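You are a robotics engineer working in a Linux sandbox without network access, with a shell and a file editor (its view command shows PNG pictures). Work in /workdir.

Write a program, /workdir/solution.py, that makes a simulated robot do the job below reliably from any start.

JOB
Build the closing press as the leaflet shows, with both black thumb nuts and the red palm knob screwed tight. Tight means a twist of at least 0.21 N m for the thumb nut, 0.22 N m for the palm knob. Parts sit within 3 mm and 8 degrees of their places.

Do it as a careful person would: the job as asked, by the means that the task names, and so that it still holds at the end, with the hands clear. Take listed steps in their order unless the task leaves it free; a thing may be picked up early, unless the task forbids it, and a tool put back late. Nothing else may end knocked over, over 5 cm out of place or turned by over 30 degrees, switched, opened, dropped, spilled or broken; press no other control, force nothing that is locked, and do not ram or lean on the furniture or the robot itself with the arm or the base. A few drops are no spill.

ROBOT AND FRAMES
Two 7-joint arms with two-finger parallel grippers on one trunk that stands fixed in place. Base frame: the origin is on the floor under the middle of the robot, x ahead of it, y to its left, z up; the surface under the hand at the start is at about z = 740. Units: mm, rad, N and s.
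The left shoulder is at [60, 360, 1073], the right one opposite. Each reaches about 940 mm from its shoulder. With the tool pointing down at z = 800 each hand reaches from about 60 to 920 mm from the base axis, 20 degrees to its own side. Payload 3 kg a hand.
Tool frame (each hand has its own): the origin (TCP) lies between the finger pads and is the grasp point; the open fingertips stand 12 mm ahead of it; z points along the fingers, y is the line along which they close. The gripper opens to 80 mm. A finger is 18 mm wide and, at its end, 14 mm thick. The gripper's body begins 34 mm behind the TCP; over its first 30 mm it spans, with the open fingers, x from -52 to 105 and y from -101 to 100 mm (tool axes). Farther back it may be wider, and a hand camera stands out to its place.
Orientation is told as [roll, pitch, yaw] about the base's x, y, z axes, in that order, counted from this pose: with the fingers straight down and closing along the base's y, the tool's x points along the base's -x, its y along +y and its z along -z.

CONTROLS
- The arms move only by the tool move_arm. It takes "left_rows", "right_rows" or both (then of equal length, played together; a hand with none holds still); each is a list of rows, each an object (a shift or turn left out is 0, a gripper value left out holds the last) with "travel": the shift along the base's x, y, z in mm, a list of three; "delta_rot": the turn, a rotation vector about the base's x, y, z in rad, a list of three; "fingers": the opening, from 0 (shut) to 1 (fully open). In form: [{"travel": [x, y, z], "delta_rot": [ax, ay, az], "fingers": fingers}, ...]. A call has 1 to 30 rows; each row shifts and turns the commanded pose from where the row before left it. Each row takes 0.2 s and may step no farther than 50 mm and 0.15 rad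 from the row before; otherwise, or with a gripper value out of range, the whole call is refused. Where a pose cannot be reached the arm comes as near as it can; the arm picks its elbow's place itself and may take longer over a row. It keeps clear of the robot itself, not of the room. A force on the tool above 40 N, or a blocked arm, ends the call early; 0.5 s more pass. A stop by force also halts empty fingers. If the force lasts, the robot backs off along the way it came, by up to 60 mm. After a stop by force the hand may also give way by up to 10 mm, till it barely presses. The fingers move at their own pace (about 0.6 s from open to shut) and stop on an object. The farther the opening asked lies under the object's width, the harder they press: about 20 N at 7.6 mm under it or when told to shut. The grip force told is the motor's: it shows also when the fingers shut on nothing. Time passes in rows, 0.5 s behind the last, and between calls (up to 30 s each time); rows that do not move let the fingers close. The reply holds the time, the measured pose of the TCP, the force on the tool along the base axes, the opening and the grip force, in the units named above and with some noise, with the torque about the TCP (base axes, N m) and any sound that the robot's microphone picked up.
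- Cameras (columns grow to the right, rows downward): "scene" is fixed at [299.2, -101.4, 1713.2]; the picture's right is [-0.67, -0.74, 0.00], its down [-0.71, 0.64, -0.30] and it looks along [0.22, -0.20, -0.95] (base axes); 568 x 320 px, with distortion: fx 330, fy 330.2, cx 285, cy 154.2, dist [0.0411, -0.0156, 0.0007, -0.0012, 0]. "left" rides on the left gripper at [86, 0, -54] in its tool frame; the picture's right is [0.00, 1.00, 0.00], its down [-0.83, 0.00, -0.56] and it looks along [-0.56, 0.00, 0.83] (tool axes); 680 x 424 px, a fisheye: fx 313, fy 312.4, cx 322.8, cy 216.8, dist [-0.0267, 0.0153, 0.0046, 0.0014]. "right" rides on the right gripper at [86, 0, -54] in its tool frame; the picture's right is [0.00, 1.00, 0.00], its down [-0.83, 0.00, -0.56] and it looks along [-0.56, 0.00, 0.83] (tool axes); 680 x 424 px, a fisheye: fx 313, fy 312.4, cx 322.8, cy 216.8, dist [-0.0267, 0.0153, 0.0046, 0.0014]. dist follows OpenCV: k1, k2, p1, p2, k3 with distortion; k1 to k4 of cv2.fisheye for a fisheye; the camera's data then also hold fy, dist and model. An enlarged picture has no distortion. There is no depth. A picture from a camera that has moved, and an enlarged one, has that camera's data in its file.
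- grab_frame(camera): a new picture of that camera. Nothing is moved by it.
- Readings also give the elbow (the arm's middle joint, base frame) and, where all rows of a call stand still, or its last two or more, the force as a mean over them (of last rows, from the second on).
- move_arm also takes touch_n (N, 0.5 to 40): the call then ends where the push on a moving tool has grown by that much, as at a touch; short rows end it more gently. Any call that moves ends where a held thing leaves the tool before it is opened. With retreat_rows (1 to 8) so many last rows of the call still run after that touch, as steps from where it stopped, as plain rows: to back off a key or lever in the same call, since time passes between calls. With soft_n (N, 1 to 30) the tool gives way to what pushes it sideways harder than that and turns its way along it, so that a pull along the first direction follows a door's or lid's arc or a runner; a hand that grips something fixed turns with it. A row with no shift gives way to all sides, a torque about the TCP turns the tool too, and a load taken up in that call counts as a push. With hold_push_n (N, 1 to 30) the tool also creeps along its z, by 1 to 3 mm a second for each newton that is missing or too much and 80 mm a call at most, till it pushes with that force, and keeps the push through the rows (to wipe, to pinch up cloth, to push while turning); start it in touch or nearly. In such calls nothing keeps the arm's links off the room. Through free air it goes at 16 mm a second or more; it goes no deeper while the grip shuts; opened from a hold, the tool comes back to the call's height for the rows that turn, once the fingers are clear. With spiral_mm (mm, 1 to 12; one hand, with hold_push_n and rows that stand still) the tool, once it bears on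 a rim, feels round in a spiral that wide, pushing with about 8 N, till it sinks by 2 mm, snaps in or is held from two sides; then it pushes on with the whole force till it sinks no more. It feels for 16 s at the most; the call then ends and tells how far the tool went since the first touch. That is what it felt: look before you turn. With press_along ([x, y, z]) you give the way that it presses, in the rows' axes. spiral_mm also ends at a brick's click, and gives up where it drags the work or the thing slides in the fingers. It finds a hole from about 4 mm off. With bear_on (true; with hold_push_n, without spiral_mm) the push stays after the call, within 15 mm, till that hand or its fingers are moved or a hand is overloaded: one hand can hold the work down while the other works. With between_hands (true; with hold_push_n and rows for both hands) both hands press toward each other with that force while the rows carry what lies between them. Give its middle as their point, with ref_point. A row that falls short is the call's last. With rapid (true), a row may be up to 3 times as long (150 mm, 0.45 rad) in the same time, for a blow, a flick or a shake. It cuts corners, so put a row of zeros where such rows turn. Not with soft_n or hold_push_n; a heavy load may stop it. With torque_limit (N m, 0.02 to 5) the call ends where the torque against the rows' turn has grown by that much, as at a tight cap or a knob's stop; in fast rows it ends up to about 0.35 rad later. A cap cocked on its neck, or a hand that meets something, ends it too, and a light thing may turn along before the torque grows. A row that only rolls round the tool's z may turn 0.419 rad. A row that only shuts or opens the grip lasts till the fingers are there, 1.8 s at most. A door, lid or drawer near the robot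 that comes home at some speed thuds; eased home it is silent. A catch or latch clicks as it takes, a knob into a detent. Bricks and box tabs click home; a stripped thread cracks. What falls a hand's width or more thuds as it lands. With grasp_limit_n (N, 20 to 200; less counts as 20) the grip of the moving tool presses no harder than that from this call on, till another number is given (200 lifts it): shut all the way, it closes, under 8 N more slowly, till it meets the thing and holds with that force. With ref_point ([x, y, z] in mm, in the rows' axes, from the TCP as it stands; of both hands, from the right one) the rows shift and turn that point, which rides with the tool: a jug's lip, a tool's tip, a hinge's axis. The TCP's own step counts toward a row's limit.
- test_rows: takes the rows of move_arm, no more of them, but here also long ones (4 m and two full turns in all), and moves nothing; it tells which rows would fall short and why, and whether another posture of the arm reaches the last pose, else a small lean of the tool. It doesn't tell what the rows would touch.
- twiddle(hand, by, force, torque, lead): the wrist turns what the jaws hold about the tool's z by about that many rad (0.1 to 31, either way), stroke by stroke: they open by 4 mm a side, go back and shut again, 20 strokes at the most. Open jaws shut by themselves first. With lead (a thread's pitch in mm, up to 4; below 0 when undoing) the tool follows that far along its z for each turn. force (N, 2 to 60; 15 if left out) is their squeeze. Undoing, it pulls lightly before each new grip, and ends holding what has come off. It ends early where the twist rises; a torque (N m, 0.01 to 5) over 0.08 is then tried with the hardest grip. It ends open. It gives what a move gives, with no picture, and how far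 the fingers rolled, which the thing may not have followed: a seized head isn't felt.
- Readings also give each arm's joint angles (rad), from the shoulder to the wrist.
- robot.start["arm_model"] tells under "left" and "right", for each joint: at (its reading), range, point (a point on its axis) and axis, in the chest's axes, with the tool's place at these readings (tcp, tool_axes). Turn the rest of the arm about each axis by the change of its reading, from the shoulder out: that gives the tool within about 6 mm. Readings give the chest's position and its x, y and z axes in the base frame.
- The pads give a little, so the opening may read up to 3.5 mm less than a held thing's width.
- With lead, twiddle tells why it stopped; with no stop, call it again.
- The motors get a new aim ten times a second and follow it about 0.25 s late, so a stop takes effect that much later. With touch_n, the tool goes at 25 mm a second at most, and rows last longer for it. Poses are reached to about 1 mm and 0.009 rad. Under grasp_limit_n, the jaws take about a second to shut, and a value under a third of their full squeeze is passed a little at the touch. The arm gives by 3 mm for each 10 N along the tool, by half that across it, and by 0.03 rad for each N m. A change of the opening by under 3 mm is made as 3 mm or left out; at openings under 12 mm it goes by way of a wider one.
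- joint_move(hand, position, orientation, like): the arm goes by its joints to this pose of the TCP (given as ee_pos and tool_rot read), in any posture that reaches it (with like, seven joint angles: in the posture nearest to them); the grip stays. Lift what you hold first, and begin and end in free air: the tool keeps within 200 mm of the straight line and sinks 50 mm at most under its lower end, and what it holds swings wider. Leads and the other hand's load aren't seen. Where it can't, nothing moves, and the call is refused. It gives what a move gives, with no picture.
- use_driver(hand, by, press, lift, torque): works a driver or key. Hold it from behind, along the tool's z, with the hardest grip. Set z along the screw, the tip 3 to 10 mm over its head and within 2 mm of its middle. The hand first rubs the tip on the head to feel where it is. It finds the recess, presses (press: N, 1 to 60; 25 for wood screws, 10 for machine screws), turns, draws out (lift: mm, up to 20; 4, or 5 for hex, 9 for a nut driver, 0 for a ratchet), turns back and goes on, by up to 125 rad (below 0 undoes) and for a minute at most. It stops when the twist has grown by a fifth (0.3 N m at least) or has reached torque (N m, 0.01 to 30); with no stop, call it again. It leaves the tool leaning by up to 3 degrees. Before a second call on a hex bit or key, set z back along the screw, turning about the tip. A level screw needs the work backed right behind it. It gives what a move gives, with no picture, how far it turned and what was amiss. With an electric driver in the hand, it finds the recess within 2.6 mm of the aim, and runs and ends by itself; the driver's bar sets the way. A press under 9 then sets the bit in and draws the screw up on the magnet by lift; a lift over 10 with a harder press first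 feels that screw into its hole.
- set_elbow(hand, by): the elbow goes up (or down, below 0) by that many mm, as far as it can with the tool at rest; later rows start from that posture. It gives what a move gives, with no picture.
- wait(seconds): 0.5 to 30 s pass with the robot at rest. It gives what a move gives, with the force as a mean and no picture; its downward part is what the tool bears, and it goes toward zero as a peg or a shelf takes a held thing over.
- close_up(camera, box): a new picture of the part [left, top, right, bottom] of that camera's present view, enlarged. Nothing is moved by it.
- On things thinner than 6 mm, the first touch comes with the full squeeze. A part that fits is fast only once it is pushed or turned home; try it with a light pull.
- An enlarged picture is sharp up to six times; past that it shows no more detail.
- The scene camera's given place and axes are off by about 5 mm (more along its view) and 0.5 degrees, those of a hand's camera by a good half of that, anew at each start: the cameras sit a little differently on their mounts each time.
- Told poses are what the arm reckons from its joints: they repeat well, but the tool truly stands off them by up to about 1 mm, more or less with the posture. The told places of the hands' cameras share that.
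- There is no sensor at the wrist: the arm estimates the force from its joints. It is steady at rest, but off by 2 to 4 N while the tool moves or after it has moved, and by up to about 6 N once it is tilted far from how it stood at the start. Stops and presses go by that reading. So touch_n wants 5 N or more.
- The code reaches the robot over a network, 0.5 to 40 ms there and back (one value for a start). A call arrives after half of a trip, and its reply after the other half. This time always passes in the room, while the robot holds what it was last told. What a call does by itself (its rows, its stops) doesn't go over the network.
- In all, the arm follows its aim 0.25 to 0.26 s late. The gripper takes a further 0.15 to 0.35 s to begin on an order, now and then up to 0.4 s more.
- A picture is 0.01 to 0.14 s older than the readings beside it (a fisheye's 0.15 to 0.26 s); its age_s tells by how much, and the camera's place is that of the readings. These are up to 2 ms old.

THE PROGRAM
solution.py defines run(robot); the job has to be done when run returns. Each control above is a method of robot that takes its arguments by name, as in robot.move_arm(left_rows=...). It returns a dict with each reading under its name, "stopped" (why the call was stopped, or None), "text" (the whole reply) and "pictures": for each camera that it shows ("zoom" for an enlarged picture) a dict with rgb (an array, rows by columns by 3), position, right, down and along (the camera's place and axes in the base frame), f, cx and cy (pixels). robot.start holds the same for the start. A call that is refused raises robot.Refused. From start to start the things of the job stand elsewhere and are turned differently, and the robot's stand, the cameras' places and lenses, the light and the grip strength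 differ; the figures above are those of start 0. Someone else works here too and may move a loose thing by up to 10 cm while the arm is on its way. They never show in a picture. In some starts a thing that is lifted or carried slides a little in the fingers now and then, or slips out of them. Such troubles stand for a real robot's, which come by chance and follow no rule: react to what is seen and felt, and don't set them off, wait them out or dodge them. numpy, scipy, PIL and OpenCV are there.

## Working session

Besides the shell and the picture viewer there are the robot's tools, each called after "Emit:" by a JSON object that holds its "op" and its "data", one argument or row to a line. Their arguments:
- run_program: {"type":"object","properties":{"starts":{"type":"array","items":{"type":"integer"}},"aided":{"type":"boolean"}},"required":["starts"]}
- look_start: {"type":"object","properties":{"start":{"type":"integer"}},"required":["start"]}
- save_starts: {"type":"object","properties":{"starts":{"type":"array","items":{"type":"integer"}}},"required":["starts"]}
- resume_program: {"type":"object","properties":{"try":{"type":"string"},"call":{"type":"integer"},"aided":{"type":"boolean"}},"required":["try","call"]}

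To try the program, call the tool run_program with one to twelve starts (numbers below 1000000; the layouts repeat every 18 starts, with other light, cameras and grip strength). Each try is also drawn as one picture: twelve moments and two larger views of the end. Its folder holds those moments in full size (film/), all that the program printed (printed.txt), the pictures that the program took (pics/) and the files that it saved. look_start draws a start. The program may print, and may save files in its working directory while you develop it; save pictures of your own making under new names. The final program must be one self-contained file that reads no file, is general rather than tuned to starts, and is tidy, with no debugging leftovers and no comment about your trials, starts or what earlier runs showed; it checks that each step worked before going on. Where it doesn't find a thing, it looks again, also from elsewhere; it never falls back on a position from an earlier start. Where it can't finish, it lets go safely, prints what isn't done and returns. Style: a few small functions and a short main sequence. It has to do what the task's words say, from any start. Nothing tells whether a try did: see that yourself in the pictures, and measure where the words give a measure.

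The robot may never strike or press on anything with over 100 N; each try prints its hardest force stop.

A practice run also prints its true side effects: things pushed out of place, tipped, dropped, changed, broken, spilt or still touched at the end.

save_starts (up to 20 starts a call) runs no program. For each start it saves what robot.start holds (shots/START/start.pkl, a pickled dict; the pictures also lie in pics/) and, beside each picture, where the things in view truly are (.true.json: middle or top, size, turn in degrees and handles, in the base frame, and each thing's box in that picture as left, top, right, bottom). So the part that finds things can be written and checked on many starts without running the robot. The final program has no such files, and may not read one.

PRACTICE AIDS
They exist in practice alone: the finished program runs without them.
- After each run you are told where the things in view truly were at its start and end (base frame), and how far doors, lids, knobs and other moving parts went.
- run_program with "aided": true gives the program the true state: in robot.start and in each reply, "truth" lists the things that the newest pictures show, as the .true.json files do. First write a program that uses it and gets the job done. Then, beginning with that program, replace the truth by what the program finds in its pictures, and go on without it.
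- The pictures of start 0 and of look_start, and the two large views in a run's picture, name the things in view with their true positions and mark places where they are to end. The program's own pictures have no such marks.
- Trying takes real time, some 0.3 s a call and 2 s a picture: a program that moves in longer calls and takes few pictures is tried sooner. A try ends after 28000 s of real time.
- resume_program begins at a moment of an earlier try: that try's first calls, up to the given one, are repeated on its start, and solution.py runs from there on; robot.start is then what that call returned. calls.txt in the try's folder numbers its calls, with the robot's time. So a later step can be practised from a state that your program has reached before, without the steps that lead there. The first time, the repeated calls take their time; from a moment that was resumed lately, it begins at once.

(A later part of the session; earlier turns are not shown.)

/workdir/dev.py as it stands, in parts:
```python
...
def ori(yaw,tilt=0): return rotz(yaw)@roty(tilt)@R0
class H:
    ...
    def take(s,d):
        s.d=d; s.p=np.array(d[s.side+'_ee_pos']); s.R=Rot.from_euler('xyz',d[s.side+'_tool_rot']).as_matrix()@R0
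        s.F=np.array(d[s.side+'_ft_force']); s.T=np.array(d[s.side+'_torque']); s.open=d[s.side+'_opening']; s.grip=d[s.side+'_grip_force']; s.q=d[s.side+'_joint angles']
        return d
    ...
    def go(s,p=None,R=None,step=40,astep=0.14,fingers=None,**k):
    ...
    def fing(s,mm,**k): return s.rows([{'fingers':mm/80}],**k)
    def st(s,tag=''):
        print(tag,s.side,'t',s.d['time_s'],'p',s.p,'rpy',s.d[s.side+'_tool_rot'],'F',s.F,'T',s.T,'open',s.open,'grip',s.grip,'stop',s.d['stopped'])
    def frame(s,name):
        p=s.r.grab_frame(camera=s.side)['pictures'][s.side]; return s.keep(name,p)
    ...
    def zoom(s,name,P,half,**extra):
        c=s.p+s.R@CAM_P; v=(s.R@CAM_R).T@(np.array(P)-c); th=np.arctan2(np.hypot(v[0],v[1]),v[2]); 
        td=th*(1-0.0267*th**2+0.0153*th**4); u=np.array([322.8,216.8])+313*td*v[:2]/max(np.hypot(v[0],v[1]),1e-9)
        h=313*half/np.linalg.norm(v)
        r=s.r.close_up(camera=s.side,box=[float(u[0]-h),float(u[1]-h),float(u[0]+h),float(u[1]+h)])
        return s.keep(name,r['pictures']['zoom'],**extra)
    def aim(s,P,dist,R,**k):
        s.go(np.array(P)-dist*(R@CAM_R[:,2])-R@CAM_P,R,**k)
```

View /workdir/pics/grip.png

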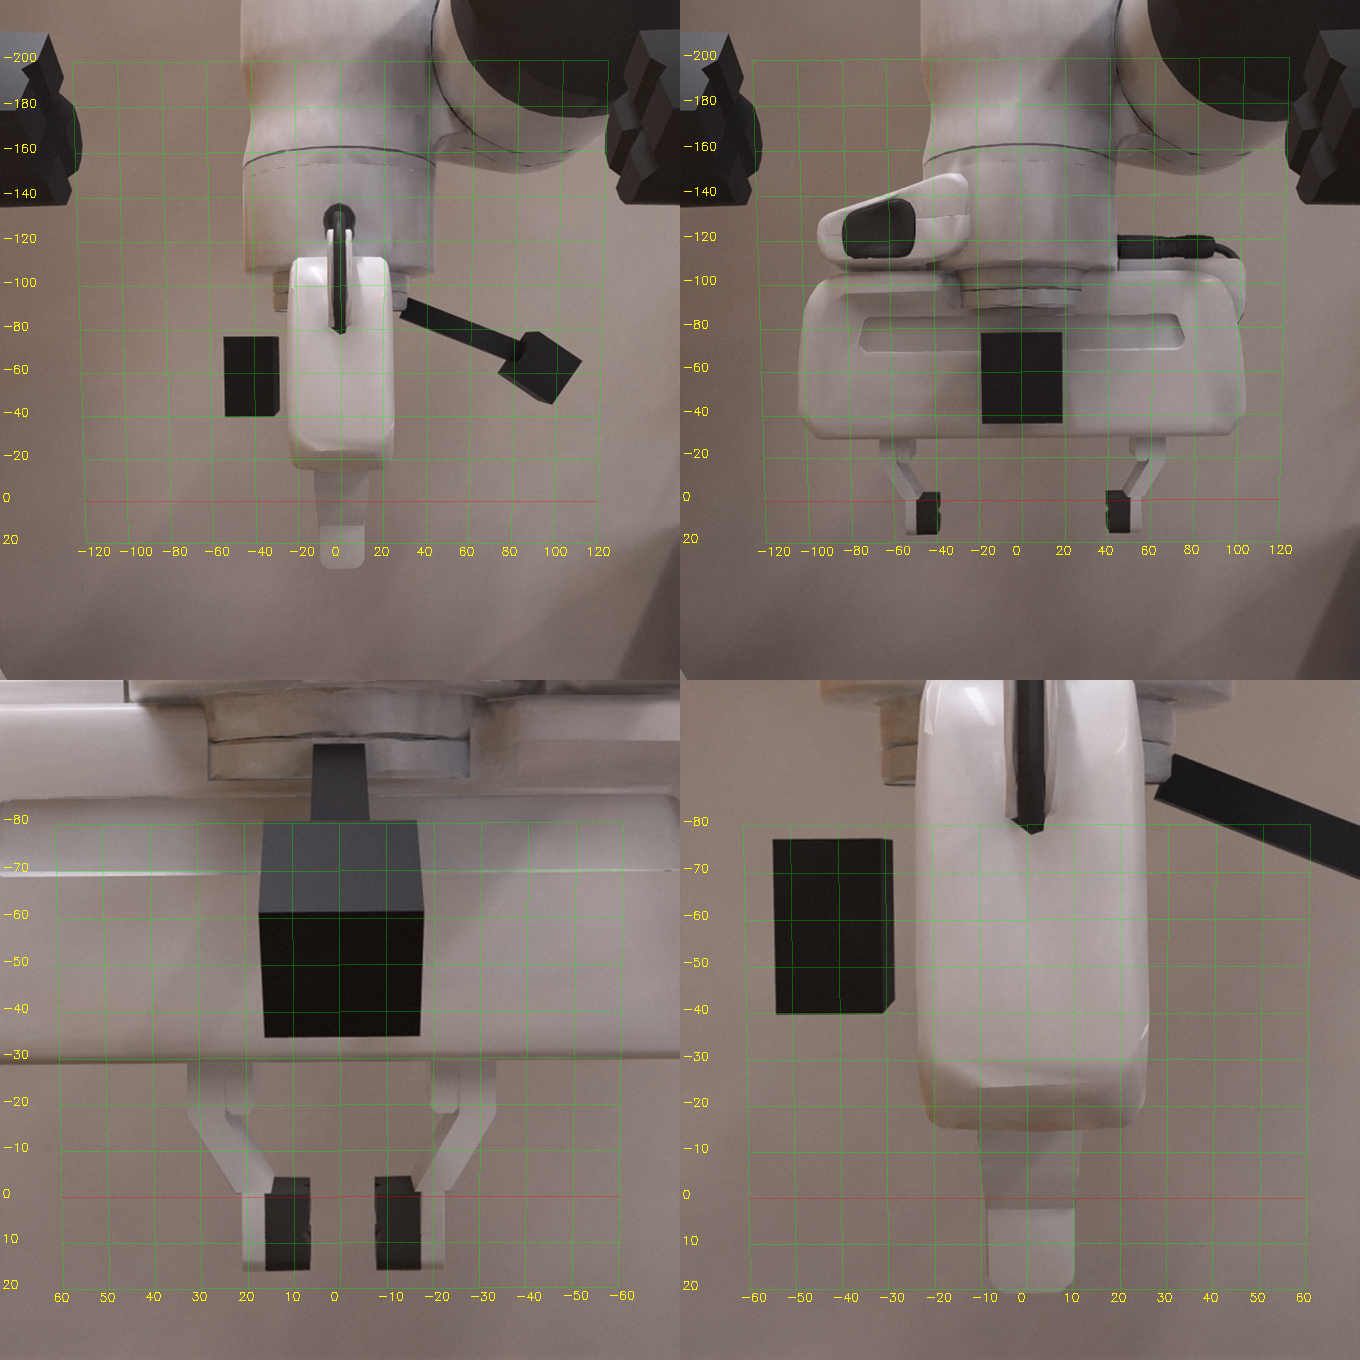

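```bash
cd /workdir; cat > solution.py <<'EOF'
import sys,os; sys.path.insert(0,'/workdir'); sys.dont_write_bytecode=True
from dev import *
def run(robot):
    L=H(robot,'left'); R=H(robot,'right')
    RL=ori(-np.pi/2,-0.976)
    S=np.array([450,-330,1000.])
    L.go([450,60,1060]); L.aim(S-[0,0,20],300,RL); L.st()
    R.take(L.d)
    # top views
    top=ori(0,0.597)
    for n,P,h,d in [('base',[545,-340,754],115,300),('block',[428,-335,756],65,200),('plate',[675,-393,752],105,300),('nest',[376,-212,767],25,200),('bar',[453,-503,750],40,200),('knob',[490,-590,770],60,200)]:
        R.go([R.p[0],R.p[1],max(R.p[2],960)]); R.aim(P,d,top); R.zoom('top_'+n,P,h)
    R.go([450,-400,960],ori(0))
    for n,P,yaw,w in [('pin',[377,-468,780],0,14),('spring',[368,-535,776],0,22),('nut',[552,-491,758],np.pi/2,30),('nest',[376,-212,767],np.radians(76),19),('punch',[432,-240,786],np.pi/2,14),('collar',[448,-55,768],0,22),('bar',[453,-503,754],np.radians(58),24)]:
        if n=='collar': L.go(L.p+[0,200,50])
        R.go([P[0],P[1],900],ori(yaw),fingers=w+14); R.go([P[0],P[1],P[2]+20]); R.go(P,step=10); R.go(P); R.st(n); 
        R.fing(0); R.st(' grip'); p0=R.p.copy(); R0_=R.R.copy()
        R.go(R.p+[0,0,40],step=20); R.frame('held_'+n); R.zoom('heldz_'+n,R.p-[0,0,12],35); R.go([P[0],P[1],900]); R.go(S,ori(0)); R.st(' up')
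        if n=='collar': L.go(L.p-[0,200,50])
        L.zoom('side_'+n,S-[0,0,20],36,otcp=R.p,oR=R.R,z0=p0[2])
        if n=='collar': L.go(L.p+[0,200,50])
        R.go([P[0],P[1],900],R0_); R.go(p0+[0,0,15]); R.go(p0+[0,0,-3],step=3,touch_n=6); R.st(' down'); R.fing(w+14); R.go([P[0],P[1],900])
        if n=='collar': R.go(S); L.go(L.p-[0,200,50])
    R.go([300,-340,900],ori(0,-0.6)); R.zoom('side_post',[545,-418,800],65); R.zoom('side_posttop',[545,-418,840],25);R.zoom('side_rim',[545,-385,755],35)
    R.go([300,-590,830],ori(0,-0.5)); R.zoom('side_knob',[490,-590,755],45)
EOF
```

```text
(no output)
```

Emit:
{"op": "run_program", "data": {
  "starts": [0]
}}

```text
start 0: the program ran to its end; ended at 173 s after 144 calls; force stops 0; side effects: none; picture: runs/006_start0/film.png
truly, at the start (base frame, mm): press base middle [545.0, -340.0, 796.0], turned -90.0 degrees; die block middle [428.0, -335.0, 748.0], turned -89.0 degrees; ram plate middle [675.0, -393.0, 762.0], turned 68.0 degrees; keeper bar middle [453.0, -503.0, 745.0], turned 58.0 degrees; lock nest middle [607.0, -119.0, 753.0], turned -95.0 degrees; locating pin middle [363.0, -259.0, 759.0], turned 102.0 degrees; punch middle [432.0, -240.0, 762.0], turned -140.0 degrees; stop collar middle [448.0, -55.0, 754.0], turned -39.0 degrees; return spring middle [673.0, -556.0, 758.0], turned 37.0 degrees; lock nest middle [376.0, -212.0, 753.0], turned 76.0 degrees; locating pin middle [377.0, -468.0, 759.0], turned -27.0 degrees; punch middle [644.0, -128.0, 762.0], turned 6.0 degrees; stop collar middle [703.0, -220.0, 754.0], turned -42.0 degrees; return spring middle [368.0, -535.0, 758.0], turned 134.0 degrees; thumb nut middle [552.0, -491.0, 748.0], turned -154.0 degrees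; thumb nut middle [592.0, -573.0, 748.0], turned 82.0 degrees
truly, at the end (base frame, mm): press base middle [545.0, -340.0, 796.0], turned -90.0 degrees; die block middle [428.0, -335.0, 748.0], turned -89.0 degrees; ram plate middle [675.0, -393.0, 762.0], turned 68.0 degrees; keeper bar middle [453.0, -504.0, 745.0], turned 58.0 degrees; lock nest middle [607.0, -119.0, 753.0], turned -95.0 degrees; locating pin middle [363.0, -259.0, 759.0], turned 102.0 degrees; punch middle [432.0, -240.0, 762.0], turned -140.0 degrees; stop collar middle [401.0, -79.0, 754.0], turned -28.0 degrees; return spring middle [673.0, -556.0, 758.0], turned 37.0 degrees; lock nest middle [376.0, -213.0, 753.0], turned 76.0 degrees; locating pin middle [377.0, -468.0, 759.0], turned -27.0 degrees; punch middle [644.0, -128.0, 762.0], turned 6.0 degrees; stop collar middle [703.0, -220.0, 754.0], turned -42.0 degrees; return spring middle [364.0, -498.0, 750.0], turned -172.0 degrees; thumb nut middle [553.0, -491.0, 748.0], turned -157.0 degrees; thumb nut middle [592.0, -573.0, 748.0], turned 82.0 degrees
4, -0.002, 1.327] F [ 1.1 -1.1  0.7] T [0.18 0.11 0.01] open 18.4 grip 19.9 stop None
 up right t 94.4 p [ 449.4 -330.8  999.8] rpy [0.0, 0.0, -0.003] F [-0.2  2.1 -1.5] T [-0.11  0.01  0.  ] open 18.4 grip 19.4 stop None
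 down right t 100.6 p [ 375.7 -212.9  767.4] rpy [0.007, -0.002, 1.324] F [-0.5 -1.9  1.4] T [ 0.17 -0.03  0.13] open 18.4 grip 20.7 stop stopped in row 6 (right hand): the force on the tool changed by as much as was asked; the commanded pose now lies on the row's line, as far along as the tool got
punch right t 107.8 p [ 432.3 -239.7  786.6] rpy [-0.002, 0.0, 1.569] F [ 0.  -0.5 -1.3] T [0.11 0.07 0.07] open 28.3 grip 0.0 stop None
 grip right t 109.1 p [ 432.3 -239.6  786.7] rpy [-0.002, 0.0, 1.569] F [-0.1 -0.4 -1.1] T [0.11 0.07 0.07] open 12.7 grip 20.1 stop None
 up right t 114.1 p [ 450.2 -329.5  999.9] rpy [-0.002, -0.002, 0.004] F [-0.6 -0.1 -2.2] T [ 0.07 -0.05  0.07] open 13.1 grip 19.8 stop None
 down right t 120.2 p [ 432.7 -239.5  786.4] rpy [-0.004, 0.0, 1.564] F [-1.6 -1.3  1.2] T [ 0.19 -0.02  0.17] open 13.1 grip 19.8 stop stopped in row 6 (right hand): the force on the tool changed by as much as was asked; the commanded pose now lies on the row's line, as far along as the tool got
collar right t 130.4 p [447.4 -54.7 767.9] rpy [-0.002, 0.004, 0.0] F [ 2.1 -1.2  0.6] T [0.23 0.31 0.08] open 36.3 grip 0.2 stop None
 grip right t 131.5 p [447.4 -54.7 767.9] rpy [-0.002, 0.004, 0.0] F [ 2.1 -1.2  0.6] T [0.23 0.31 0.07] open 0.0 grip 14.9 stop None
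 up right t 135.7 p [ 450.4 -329.   999.7] rpy [0.002, 0.003, 0.002] F [ 0.8  1.  -1.7] T [-0.05  0.08  0.08] open 0.0 grip 15.0 stop None
 down right t 144.3 p [447.2 -55.  764.8] rpy [-0.003, 0.002, -0.002] F [ 1.4  0.1 -1.2] T [0.03 0.17 0.16] open 0.0 grip 15.3 stop None
bar right t 156.1 p [ 453.6 -503.5  754.2] rpy [-0.004, 0.002, 1.005] F [-0.3  0.5 -1.1] T [ 0.03 -0.01  0.19] open 39.0 grip 0.0 stop None
 grip right t 157.2 p [ 453.6 -503.4  754.1] rpy [-0.004, 0.002, 1.005] F [-0.2  0.5 -1.1] T [0.02 0.   0.19] open 23.4 grip 20.2 stop None
 up right t 161.5 p [ 449.4 -330.   999.7] rpy [0.0, 0.004, 0.003] F [-1.7  0.3 -2.1] T [ 0.01 -0.14  0.21] open 23.4 grip 20.4 stop None
 down right t 167.2 p [ 452.8 -503.5  754.4] rpy [-0.007, 0.003, 1.005] F [ 0.   0.1 -0.4] T [ 0.25 -0.08  0.08] open 23.4 grip 19.7 stop stopped in row 7 (right hand): the force on the tool changed by as much as was asked; the commanded pose now lies on the row's line, as far along as the tool got
```

```bash
cd /workdir; head -c 3000 runs/006_start0/printed.txt | cut -c1-150; cat > gv2.py <<'EOF'
import pickle,cv2,numpy as np,sys
d='runs/006_start0/'
def L(n):
    p=pickle.load(open(d+n+'.pkl','rb')); im=p['rgb'][::-1,::-1,::-1]
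    im=(255*(im/255.)**0.7).astype(np.uint8)
    return cv2.resize(im,(500,500),interpolation=cv2.INTER_AREA)
N=['side_pin','side_spring','side_nut','side_nest','side_punch','side_bar','side_post','side_posttop','side_rim','side_knob','held_spring','heldz_nut']
cv2.imwrite('pics/t.png',np.vstack([np.hstack([L(n) for n in N[4*i:4*i+4]]) for i in range(3)]))
EOF
python3 gv2.py
```

```text
 left t 4.8 p [ 450.2 -123.8 1020.9] rpy [0.012, -0.972, -1.582] F [0.1 0.4 2.9] T [ 0.16  0.16 -0.35] open 80.0 grip 0.2 stop None
pin right t 28.8 p [ 377.  -468.9  779.5] rpy [-0.002, -0.002, -0.002] F [ 0.8  0.5 -2.1] T [0.05 0.07 0.12] open 27.7 grip 0.1 stop None
 grip right t 29.9 p [ 377.  -468.5  780.7] rpy [-0.002, -0.002, -0.002] F [ 0.3 -0.8 -2.2] T [ 0.21 -0.01  0.09] open 13.1 grip 19.8 stop None
 up right t 33.6 p [ 450.5 -330.4 1000.9] rpy [-0.001, -0.002, 0.0] F [-1.8  0.6 -1.2] T [ 0.06 -0.18  0.1 ] open 13.1 grip 19.7 stop None
 down right t 38.4 p [ 377.7 -469.1  780.6] rpy [0.002, 0.001, -0.002] F [-2.7 -1.1  2. ] T [ 0.24 -0.25  0.04] open 13.1 grip 20.6 stop stopped in ro
spring right t 45.8 p [ 367.7 -534.9  776.1] rpy [-0.002, 0.0, -0.002] F [0.2 0.1 0.1] T [-0.04  0.1   0.06] open 36.3 grip 0.1 stop None
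 grip right t 47.0 p [ 367.7 -534.9  776.3] rpy [-0.002, 0.0, -0.002] F [0.4 0.2 0.6] T [-0.02  0.21  0.12] open 20.7 grip 19.7 stop None
 up right t 51.2 p [ 449.6 -330.  1001. ] rpy [-0.004, 0.002, -0.002] F [ 0.3 -1.5  0. ] T [ 0.29 -0.05  0.12] open 0.0 grip 15.1 stop None
 down right t 56.5 p [ 367.  -535.1  772.6] rpy [-0.002, 0.002, -0.001] F [-0.7 -0.1  0. ] T [ 0.13 -0.13  0.07] open 0.0 grip 14.7 stop None
nut right t 65.0 p [ 552.2 -490.6  758.6] rpy [0.0, -0.002, 1.569] F [0.1 0.4 0.1] T [-0.07  0.02  0.08] open 44.1 grip 0.0 stop None
 grip right t 66.6 p [ 552.2 -490.6  758.6] rpy [-0.002, -0.002, 1.569] F [0.1 0.4 0.1] T [-0.07  0.01  0.09] open 27.4 grip 20.1 stop None
 up right t 71.7 p [ 450.9 -329.9 1000.4] rpy [0.0, 0.006, 0.003] F [ 0.5 -0.8 -0.1] T [0.14 0.09 0.05] open 27.4 grip 19.6 stop None
 down right t 77.9 p [ 552.8 -490.4  758.2] rpy [0.0, -0.003, 1.566] F [-0.7 -0.7  1.9] T [ 0.21 -0.07  0.09] open 27.4 grip 20.0 stop stopped in row 
nest right t 88.1 p [ 375.4 -211.7  767.2] rpy [-0.002, 0.002, 1.327] F [ 0.6 -1.   0.2] T [0.16 0.12 0.03] open 33.4 grip 0.1 stop None
 grip right t 89.4 p [ 375.7 -212.   767.3] rpy [0.004, -0.002, 1.327] F [ 1.1 -1.1  0.7] T [0.18 0.11 0.01] open 18.4 grip 19.9 stop None
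 up right t 94.4 p [ 449.4 -330.8  999.8] rpy [0.0, 0.0, -0.003] F [-0.2  2.1 -1.5] T [-0.11  0.01  0.  ] open 18.4 grip 19.4 stop None
 down right t 100.6 p [ 375.7 -212.9  767.4] rpy [0.007, -0.002, 1.324] F [-0.5 -1.9  1.4] T [ 0.17 -0.03  0.13] open 18.4 grip 20.7 stop stopped in r
punch right t 107.8 p [ 432.3 -239.7  786.6] rpy [-0.002, 0.0, 1.569] F [ 0.  -0.5 -1.3] T [0.11 0.07 0.07] open 28.3 grip 0.0 stop None
 grip right t 109.1 p [ 432.3 -239.6
```

View /workdir/pics/t.png

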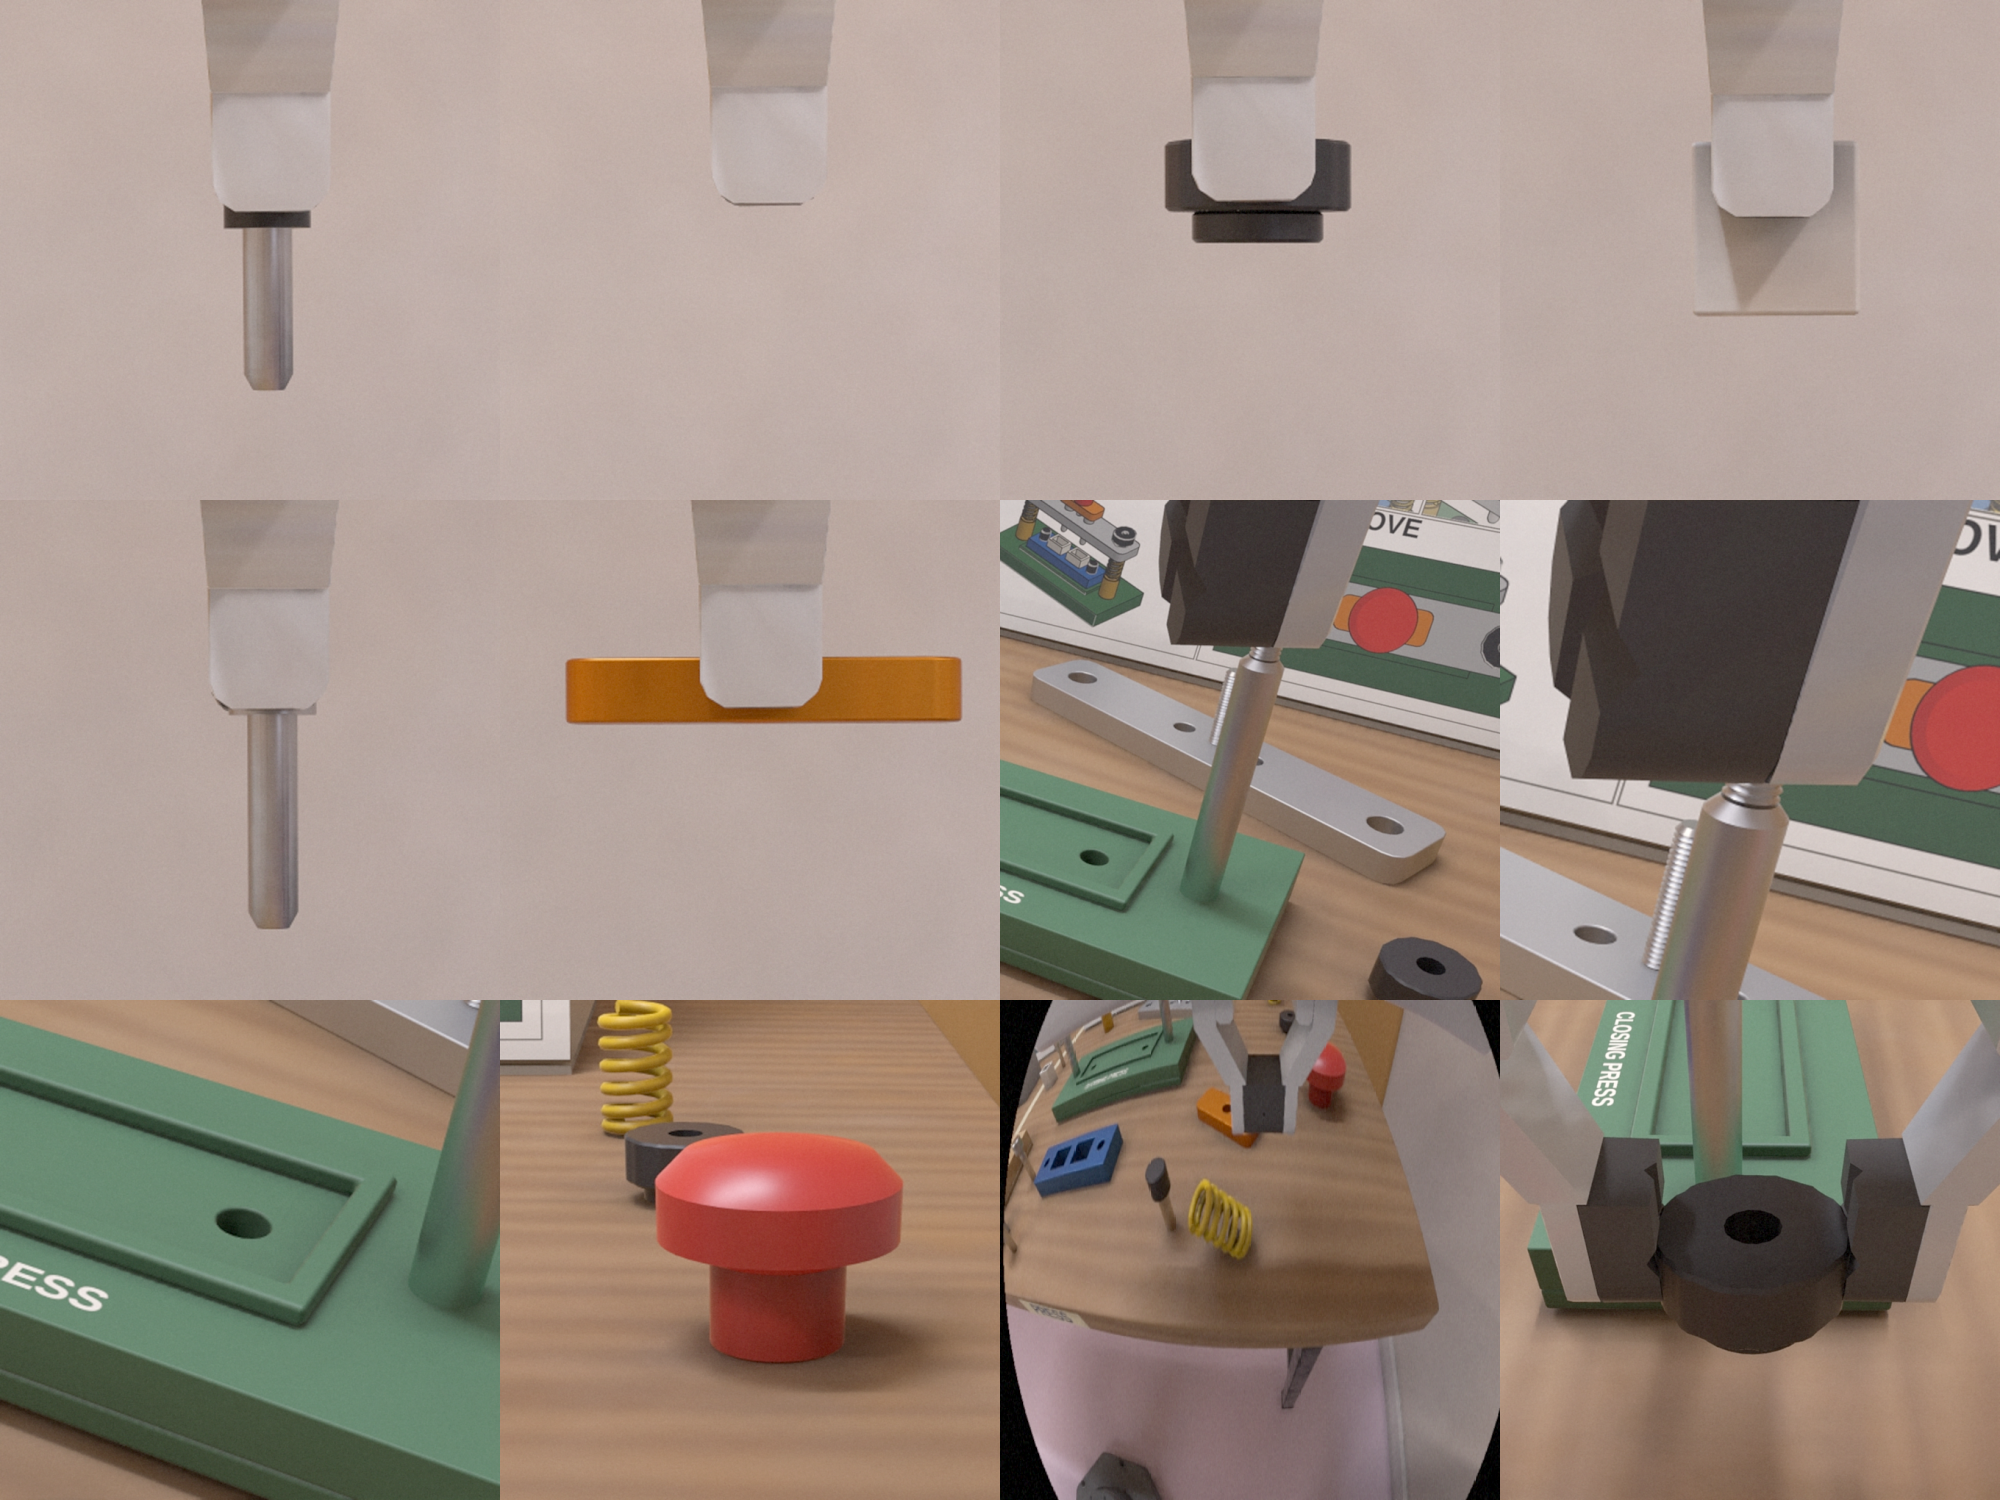

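```bash
cd /workdir; cat > gv3.py <<'EOF'
import pickle,cv2,numpy as np,sys
d='runs/006_start0/'
def proj(p,P):
    v=(P-p['position'])@np.array([p['right'],p['down'],p['along']]).T
    return np.array([p['cx'],p['cy']])+p['f']*v[...,:2]/v[...,2:]
def ortho(n,c,yaw,hx,hy,s,step=10):
    p=pickle.load(open(d+n+'.pkl','rb')); a=np.radians(yaw)
    X,Y=np.meshgrid(np.arange(-hx*s,hx*s)/s,np.arange(-hy*s,hy*s)/s)
    P=np.stack([c[0]+X*np.cos(a)-Y*np.sin(a),c[1]+X*np.sin(a)+Y*np.cos(a),0*X+c[2]],-1)
    u=proj(p,P).astype(np.float32); im=cv2.remap(p['rgb'][:,:,::-1],u[...,0],u[...,1],cv2.INTER_CUBIC)
    im=(255*(im/255.)**0.7).astype(np.uint8); o=im.copy()
    for x in range(-(hx//step)*step,hx,step): cv2.line(im,((x+hx)*s,0),((x+hx)*s,2*hy*s),(0,255,255) if x else (0,0,255),1)
    for y in range(-(hy//step)*step,hy,step): cv2.line(im,(0,(y+hy)*s),(2*hx*s,(y+hy)*s),(0,255,255) if y else (0,0,255),1)
    return cv2.addWeighted(im,.25,o,.75,0)
A=ortho('top_base',[545,-340,756],-90,110,50,6)
B=np.hstack([ortho('top_block',[428,-335,756],-89,60,22,6),ortho('top_bar',[453,-503,750],58,34,22,6),ortho('top_nest',[376,-212,767],76,16,22,6)])
C=ortho('top_plate',[675,-393,752],68,110,25,6)
cv2.imwrite('pics/t.png',np.vstack([A,B,C]))
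EOF
python3 gv3.py
```

```text
(no output)
```

View /workdir/pics/t.png

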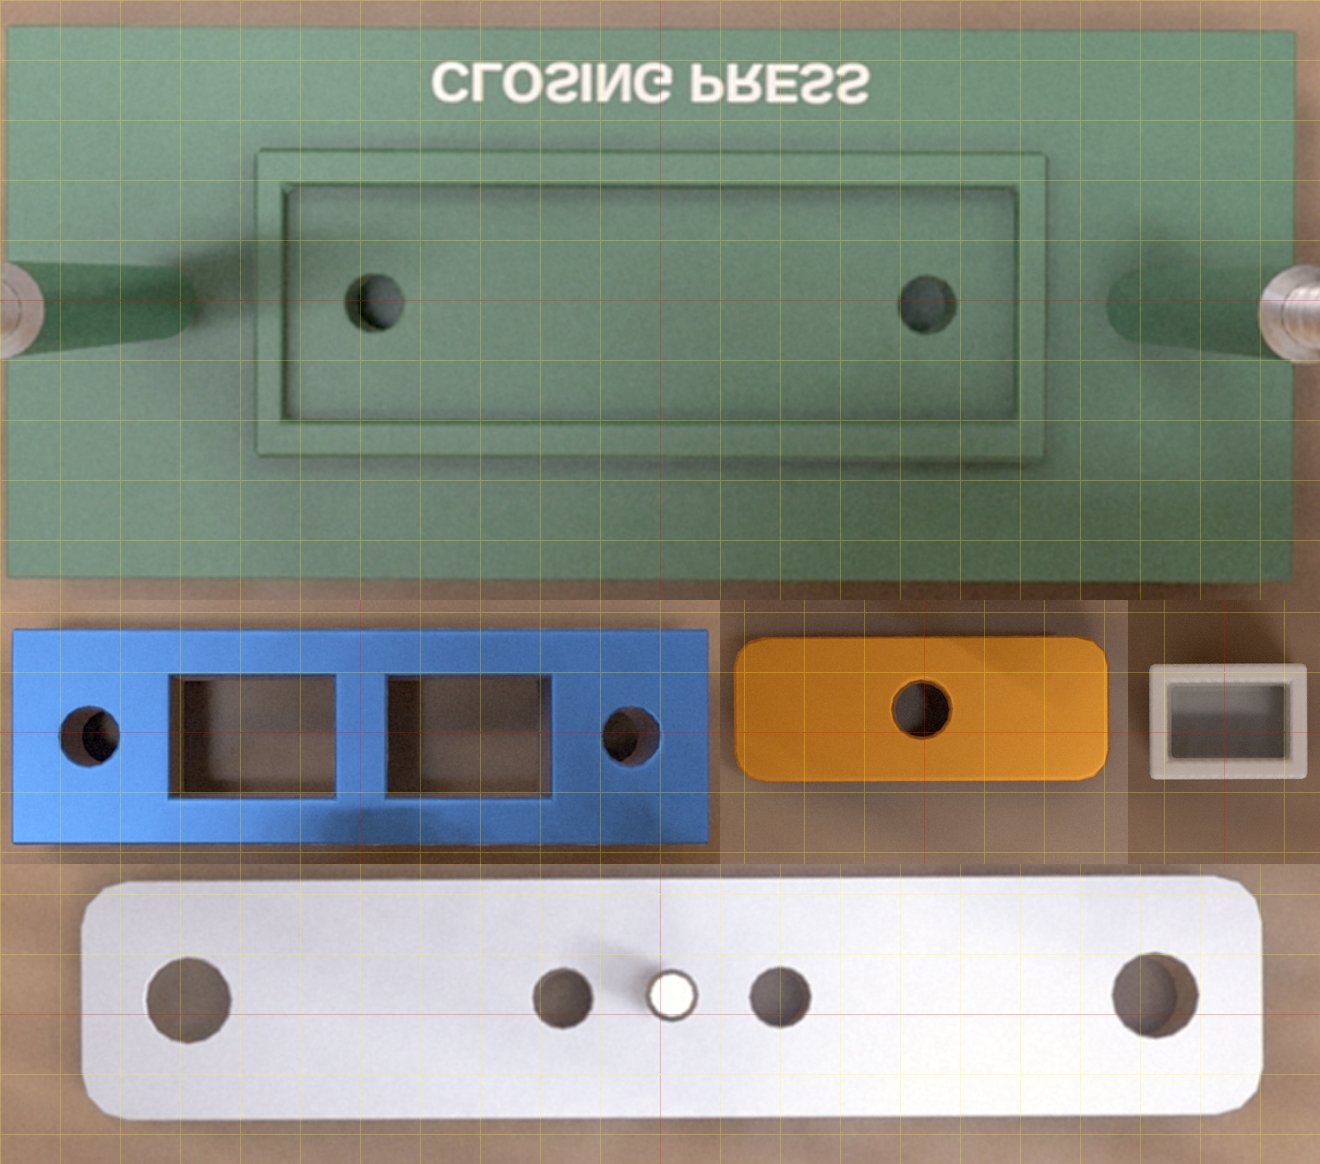

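```bash
cd /workdir
cat > solution.py <<'EOF'
import sys,os,time; sys.path.insert(0,'/workdir'); sys.dont_write_bytecode=True
from dev import *
def run(robot):
    t0=time.time()
    L=H(robot,'left'); R=H(robot,'right')
    L.go([450,250,1100]); R.take(L.d)
    T=robot.start['truth']
    things=[t for t in T if t['name'] in('return spring','thumb nut','keeper bar')]
    for k,t in enumerate(things):
        n=t['name']; c=t['centre']; top=t['foot_top_z'][1]; w=t['size'][1]
        yaw=np.radians((t['yaw']+90)%180-90) if n=='keeper bar' else np.pi/2 if n=='thumb nut' else 0
        P=[c[0],c[1],max(top-4,754)]
        R.go([P[0],P[1],900],ori(yaw),fingers=w+14); R.go([P[0],P[1],P[2]+25]); R.go(P,step=10)
        R.fing(0,**({'grasp_limit_n':60} if n!='return spring' else {})); o=[(R.open,R.grip)]; p0=R.p.copy()
        if R.open>5:
          for dz in (10,10,20,40,60): R.go(R.p+[0,0,dz],step=20); o.append((R.open,R.grip))
          R.go(R.p+[0,80,0]); R.go(R.p-[0,80,0]);  o.append((R.open,R.grip))
          R.go(p0+[0,0,15]); R.go(p0+[0,0,-3],step=3,touch_n=6); o.append((R.open,R.grip,R.p[2]-p0[2]))
        print(n,c,o, R.d['text'].split('sound')[1:] )
        R.fing(w+14); R.go([P[0],P[1],900])
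    print('real',t0%10000,time.time()-t0)
EOF
```

```text
(no output)
```

Emit:
{"op": "run_program", "data": {
  "starts": [0,18,3,16],
  "aided": true
}}

```text
start 0: the program ran to its end; ended at 93 s after 76 calls; force stops 0; side effects: none; picture: runs/007_start0/film.png
truly, at the start (base frame, mm): press base middle [545.0, -340.0, 796.0], turned -90.0 degrees; die block middle [428.0, -335.0, 748.0], turned -89.0 degrees; ram plate middle [675.0, -393.0, 762.0], turned 68.0 degrees; keeper bar middle [453.0, -503.0, 745.0], turned 58.0 degrees; lock nest middle [607.0, -119.0, 753.0], turned -95.0 degrees; locating pin middle [363.0, -259.0, 759.0], turned 102.0 degrees; punch middle [432.0, -240.0, 762.0], turned -140.0 degrees; stop collar middle [448.0, -55.0, 754.0], turned -39.0 degrees; return spring middle [673.0, -556.0, 758.0], turned 37.0 degrees; lock nest middle [376.0, -212.0, 753.0], turned 76.0 degrees; locating pin middle [377.0, -468.0, 759.0], turned -27.0 degrees; punch middle [644.0, -128.0, 762.0], turned 6.0 degrees; stop collar middle [703.0, -220.0, 754.0], turned -42.0 degrees; return spring middle [368.0, -535.0, 758.0], turned 134.0 degrees; thumb nut middle [552.0, -491.0, 748.0], turned -154.0 degrees; thumb nut middle [592.0, -573.0, 748.0], turned 82.0 degrees
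truly, at the end (base frame, mm): press base middle [545.0, -340.0, 796.0], turned -90.0 degrees; die block middle [428.0, -335.0, 748.0], turned -89.0 degrees; ram plate middle [675.0, -393.0, 762.0], turned 68.0 degrees; keeper bar middle [454.0, -504.0, 745.0], turned 58.0 degrees; lock nest middle [607.0, -119.0, 753.0], turned -95.0 degrees; locating pin middle [363.0, -259.0, 759.0], turned 102.0 degrees; punch middle [432.0, -240.0, 762.0], turned -140.0 degrees; stop collar middle [448.0, -55.0, 754.0], turned -39.0 degrees; return spring middle [673.0, -556.0, 758.0], turned 37.0 degrees; lock nest middle [376.0, -212.0, 753.0], turned 76.0 degrees; locating pin middle [377.0, -468.0, 759.0], turned -27.0 degrees; punch middle [644.0, -128.0, 762.0], turned 6.0 degrees; stop collar middle [703.0, -220.0, 754.0], turned -42.0 degrees; return spring middle [369.0, -534.0, 758.0], turned 135.0 degrees; thumb nut middle [551.0, -491.0, 748.0], turned -157.0 degrees; thumb nut middle [592.0, -573.0, 748.0], turned 82.0 degrees
keeper bar [453.0, -503.0, 745.0] [(23.4, 20.0), (23.4, 19.6), (23.4, 20.2), (23.4, 19.8), (23.4, 20.4), (23.4, 19.8), (23.4, 20.1), (23.4, 20.1, np.float64(-0.20000000000004547))] []
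return spring [673.0, -556.0, 758.0] [(20.3, 19.5), (20.3, 19.6), (20.3, 19.9), (20.3, 19.7), (20.3, 20.5), (20.3, 20.0), (20.3, 20.2), (20.3, 20.3, np.float64(0.20000000000004547))] []
return spring [368.0, -535.0, 758.0] [(20.9, 20.0), (20.9, 19.9), (20.9, 19.9), (20.9, 19.9), (20.9, 20.2), (20.9, 20.1), (20.9, 19.7), (20.9, 19.8, np.float64(0.0))] []
thumb nut [552.0, -491.0, 748.0] [(27.9, 19.9), (27.9, 20.0), (27.9, 19.3), (27.9, 19.9), (27.9, 19.8), (27.9, 20.4), (27.7, 19.7), (27.6, 19.5, np.float64(-0.2999999999999545))] []
thumb nut [592.0, -573.0, 748.0] [(29.3, 20.3), (29.3, 19.7), (29.3, 19.8), (29.3, 19.9), (29.3, 20.4), (29.3, 19.9), (29.3, 20.1), (29.3, 19.9, np.float64(-0.10000000000002274))] []
real 7610.157279729843 107.2680835723877

start 18: the program ran to its end; ended at 95 s after 76 calls; force stops 0; side effects: none; picture: runs/007_start18/film.png
truly, at the start (base frame, mm): press base middle [545.0, -340.0, 796.0], turned -90.0 degrees; die block middle [428.0, -335.0, 748.0], turned -89.0 degrees; ram plate middle [675.0, -393.0, 762.0], turned 68.0 degrees; keeper bar middle [453.0, -503.0, 745.0], turned 58.0 degrees; lock nest middle [607.0, -120.0, 753.0], turned -95.0 degrees; locating pin middle [363.0, -259.0, 759.0], turned 102.0 degrees; punch middle [432.0, -240.0, 762.0], turned -140.0 degrees; stop collar middle [448.0, -55.0, 754.0], turned -39.0 degrees; return spring middle [673.0, -556.0, 758.0], turned 37.0 degrees; lock nest middle [376.0, -212.0, 753.0], turned 76.0 degrees; locating pin middle [377.0, -468.0, 759.0], turned -27.0 degrees; punch middle [644.0, -128.0, 762.0], turned 6.0 degrees; stop collar middle [703.0, -220.0, 754.0], turned -42.0 degrees; return spring middle [368.0, -535.0, 758.0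], turned 134.0 degrees; thumb nut middle [552.0, -491.0, 748.0], turned -154.0 degrees; thumb nut middle [592.0, -573.0, 748.0], turned 82.0 degrees
truly, at the end (base frame, mm): press base middle [545.0, -340.0, 796.0], turned -90.0 degrees; die block middle [428.0, -335.0, 748.0], turned -89.0 degrees; ram plate middle [675.0, -393.0, 762.0], turned 68.0 degrees; keeper bar middle [452.0, -502.0, 745.0], turned 58.0 degrees; lock nest middle [607.0, -120.0, 753.0], turned -95.0 degrees; locating pin middle [363.0, -259.0, 759.0], turned 102.0 degrees; punch middle [432.0, -240.0, 762.0], turned -140.0 degrees; stop collar middle [448.0, -55.0, 754.0], turned -39.0 degrees; return spring middle [673.0, -555.0, 758.0], turned 37.0 degrees; lock nest middle [376.0, -212.0, 753.0], turned 76.0 degrees; locating pin middle [377.0, -468.0, 759.0], turned -27.0 degrees; punch middle [644.0, -128.0, 762.0], turned 6.0 degrees; stop collar middle [703.0, -220.0, 754.0], turned -42.0 degrees; return spring middle [368.0, -535.0, 758.0], turned 134.0 degrees; thumb nut middle [553.0, -492.0, 748.0], turned -156.0 degrees; thumb nut middle [593.0, -574.0, 748.0], turned 82.0 degrees
keeper bar [453.0, -503.0, 745.0] [(23.0, 45.0), (23.0, 44.9), (23.0, 44.6), (23.0, 44.9), (23.0, 45.3), (23.0, 45.2), (23.0, 44.7), (23.0, 44.9, np.float64(-0.1999999999999318))] []
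return spring [673.0, -556.0, 758.0] [(20.1, 44.9), (20.1, 44.8), (20.1, 45.5), (20.1, 45.5), (20.1, 44.9), (20.1, 45.4), (20.1, 44.4), (20.1, 44.9, np.float64(0.10000000000002274))] []
return spring [368.0, -535.0, 758.0] [(20.6, 44.9), (20.6, 44.9), (20.6, 45.1), (20.6, 45.1), (20.6, 45.3), (20.6, 45.1), (20.6, 44.8), (20.6, 45.1, np.float64(0.1999999999999318))] []
thumb nut [552.0, -491.0, 748.0] [(27.2, 45.0), (27.2, 44.3), (27.2, 44.7), (27.2, 45.2), (27.2, 45.2), (27.2, 44.2), (27.2, 45.0), (27.2, 45.0, np.float64(0.10000000000002274))] []
thumb nut [592.0, -573.0, 748.0] [(28.7, 45.4), (28.7, 44.9), (28.7, 45.5), (28.7, 44.7), (28.7, 44.7), (28.7, 45.0), (28.7, 45.4), (28.7, 45.0, np.float64(-0.2999999999999545))] []
real 7610.638717889786 114.10543894767761

start 3: the program ran to its end; ended at 82 s after 67 calls; force stops 0; side effects: none; picture: runs/007_start3/film.png
truly, at the start (base frame, mm): press base middle [526.0, -303.0, 796.0], turned -93.0 degrees; die block middle [358.0, -242.0, 748.0], turned -92.0 degrees; ram plate middle [642.0, -337.0, 762.0], turned -93.0 degrees; keeper bar middle [419.0, -517.0, 745.0], turned -138.0 degrees; lock nest middle [315.0, -60.0, 753.0], turned -69.0 degrees; locating pin middle [468.0, -116.0, 759.0], turned -140.0 degrees; punch middle [413.0, -311.0, 762.0], turned 1.0 degrees; stop collar middle [534.0, -129.0, 754.0], turned -91.0 degrees; return spring middle [299.0, -313.0, 758.0], turned -129.0 degrees; lock nest middle [604.0, -95.0, 753.0], turned -30.0 degrees; locating pin middle [535.0, -3.0, 759.0], turned -157.0 degrees; punch middle [408.0, -228.0, 762.0], turned 141.0 degrees; stop collar middle [636.0, -202.0, 754.0], turned -143.0 degrees; return spring middle [481.0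, -471.0, 758.0], turned 60.0 degrees; thumb nut middle [387.0, -382.0, 748.0], turned -69.0 degrees; thumb nut middle [345.0, -470.0, 748.0], turned -176.0 degrees
truly, at the end (base frame, mm): press base middle [526.0, -303.0, 796.0], turned -93.0 degrees; die block middle [358.0, -242.0, 748.0], turned -92.0 degrees; ram plate middle [642.0, -337.0, 762.0], turned -93.0 degrees; keeper bar middle [421.0, -517.0, 745.0], turned -138.0 degrees; lock nest middle [315.0, -60.0, 753.0], turned -69.0 degrees; locating pin middle [468.0, -116.0, 759.0], turned -140.0 degrees; punch middle [413.0, -311.0, 762.0], turned 1.0 degrees; stop collar middle [534.0, -129.0, 754.0], turned -91.0 degrees; return spring middle [299.0, -313.0, 758.0], turned -129.0 degrees; lock nest middle [604.0, -95.0, 753.0], turned -30.0 degrees; locating pin middle [535.0, -3.0, 759.0], turned -157.0 degrees; punch middle [408.0, -228.0, 762.0], turned 141.0 degrees; stop collar middle [636.0, -202.0, 754.0], turned -143.0 degrees; return spring middle [482.0, -471.0, 758.0], turned 60.0 degrees; thumb nut middle [389.0, -381.0, 748.0], turned -67.0 degrees; thumb nut middle [346.0, -470.0, 748.0], turned -176.0 degrees
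keeper bar [419.0, -517.0, 745.0] [(23.2, 28.8), (23.2, 28.8), (23.2, 28.5), (23.2, 29.4), (23.2, 28.6), (23.2, 28.9), (23.2, 29.4), (23.2, 28.8, np.float64(0.10000000000002274))] []
return spring [299.0, -313.0, 758.0] [(0.0, 21.7)] []
return spring [481.0, -471.0, 758.0] [(21.0, 28.3), (21.0, 28.8), (21.0, 28.9), (21.0, 29.2), (21.0, 29.3), (21.0, 29.0), (21.0, 29.1), (21.0, 29.7, np.float64(-0.39999999999997726))] []
thumb nut [387.0, -382.0, 748.0] [(27.5, 29.5), (27.5, 28.5), (27.5, 29.0), (27.5, 28.7), (27.5, 29.3), (27.5, 29.0), (27.5, 29.3), (27.5, 29.1, np.float64(-0.20000000000004547))] []
thumb nut [345.0, -470.0, 748.0] [(29.2, 28.8), (29.2, 29.2), (29.2, 29.1), (29.2, 29.0), (29.2, 28.8), (29.2, 29.6), (29.2, 28.6), (29.2, 28.9, np.float64(-0.10000000000002274))] []
real 7611.884312868118 91.81705403327942

start 16: the program ran to its end; ended at 89 s after 76 calls; force stops 0; side effects: none; picture: runs/007_start16/film.png
truly, at the start (base frame, mm): press base middle [515.0, -310.0, 796.0], turned -92.0 degrees; die block middle [347.0, -256.0, 748.0], turned -73.0 degrees; ram plate middle [615.0, -291.0, 762.0], turned -88.0 degrees; keeper bar middle [411.0, -381.0, 745.0], turned -157.0 degrees; lock nest middle [319.0, -106.0, 753.0], turned -173.0 degrees; locating pin middle [589.0, -133.0, 759.0], turned -86.0 degrees; punch middle [579.0, -94.0, 762.0], turned -84.0 degrees; stop collar middle [421.0, -230.0, 754.0], turned 53.0 degrees; return spring middle [415.0, -275.0, 758.0], turned -74.0 degrees; lock nest middle [523.0, -154.0, 753.0], turned 69.0 degrees; locating pin middle [636.0, -33.0, 759.0], turned 81.0 degrees; punch middle [432.0, -173.0, 762.0], turned -72.0 degrees; stop collar middle [364.0, -2.0, 754.0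], turned -84.0 degrees; return spring middle [433.0, -453.0, 758.0], turned 32.0 degrees; thumb nut middle [609.0, -472.0, 748.0], turned -81.0 degrees; thumb nut middle [428.0, -558.0, 748.0], turned 42.0 degrees
truly, at the end (base frame, mm): press base middle [515.0, -310.0, 796.0], turned -92.0 degrees; die block middle [347.0, -256.0, 748.0], turned -73.0 degrees; ram plate middle [615.0, -291.0, 762.0], turned -88.0 degrees; keeper bar middle [411.0, -382.0, 745.0], turned -157.0 degrees; lock nest middle [319.0, -106.0, 753.0], turned -173.0 degrees; locating pin middle [589.0, -133.0, 759.0], turned -86.0 degrees; punch middle [579.0, -94.0, 762.0], turned -84.0 degrees; stop collar middle [421.0, -230.0, 754.0], turned 53.0 degrees; return spring middle [414.0, -275.0, 758.0], turned -74.0 degrees; lock nest middle [523.0, -154.0, 753.0], turned 69.0 degrees; locating pin middle [636.0, -33.0, 759.0], turned 81.0 degrees; punch middle [432.0, -173.0, 762.0], turned -72.0 degrees; stop collar middle [364.0, -2.0, 754.0], turned -84.0 degrees; return spring middle [433.0, -453.0, 758.0], turned 33.0 degrees; thumb nut middle [607.0, -472.0, 748.0], turned -80.0 degrees; thumb nut middle [428.0, -558.0, 748.0], turned 42.0 degrees
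keeper bar [411.0, -381.0, 745.0] [(23.0, 37.9), (23.0, 37.4), (23.0, 37.5), (23.0, 37.9), (23.0, 37.9), (23.0, 37.4), (23.0, 38.0), (23.0, 38.1, np.float64(0.0))] []
return spring [415.0, -275.0, 758.0] [(20.0, 37.7), (20.0, 38.0), (20.0, 37.8), (20.0, 37.5), (20.0, 37.9), (20.0, 37.5), (20.0, 38.1), (20.0, 38.4, np.float64(0.0))] []
return spring [433.0, -453.0, 758.0] [(20.2, 37.9), (20.2, 38.5), (20.2, 38.0), (20.2, 38.3), (20.2, 38.4), (20.2, 37.8), (20.0, 37.7), (20.0, 38.2, np.float64(0.0))] []
thumb nut [609.0, -472.0, 748.0] [(28.8, 37.6), (28.8, 38.3), (28.8, 38.1), (28.8, 38.3), (28.8, 37.6), (28.8, 37.9), (28.8, 37.4), (28.8, 38.0, np.float64(-0.6999999999999318))] []
thumb nut [428.0, -558.0, 748.0] [(29.2, 38.6), (29.2, 38.0), (29.2, 38.2), (29.2, 38.3), (29.2, 38.1), (29.2, 37.9), (29.2, 37.8), (29.2, 37.8, np.float64(0.0))] []
real 7614.106320858002 105.07076334953308
```

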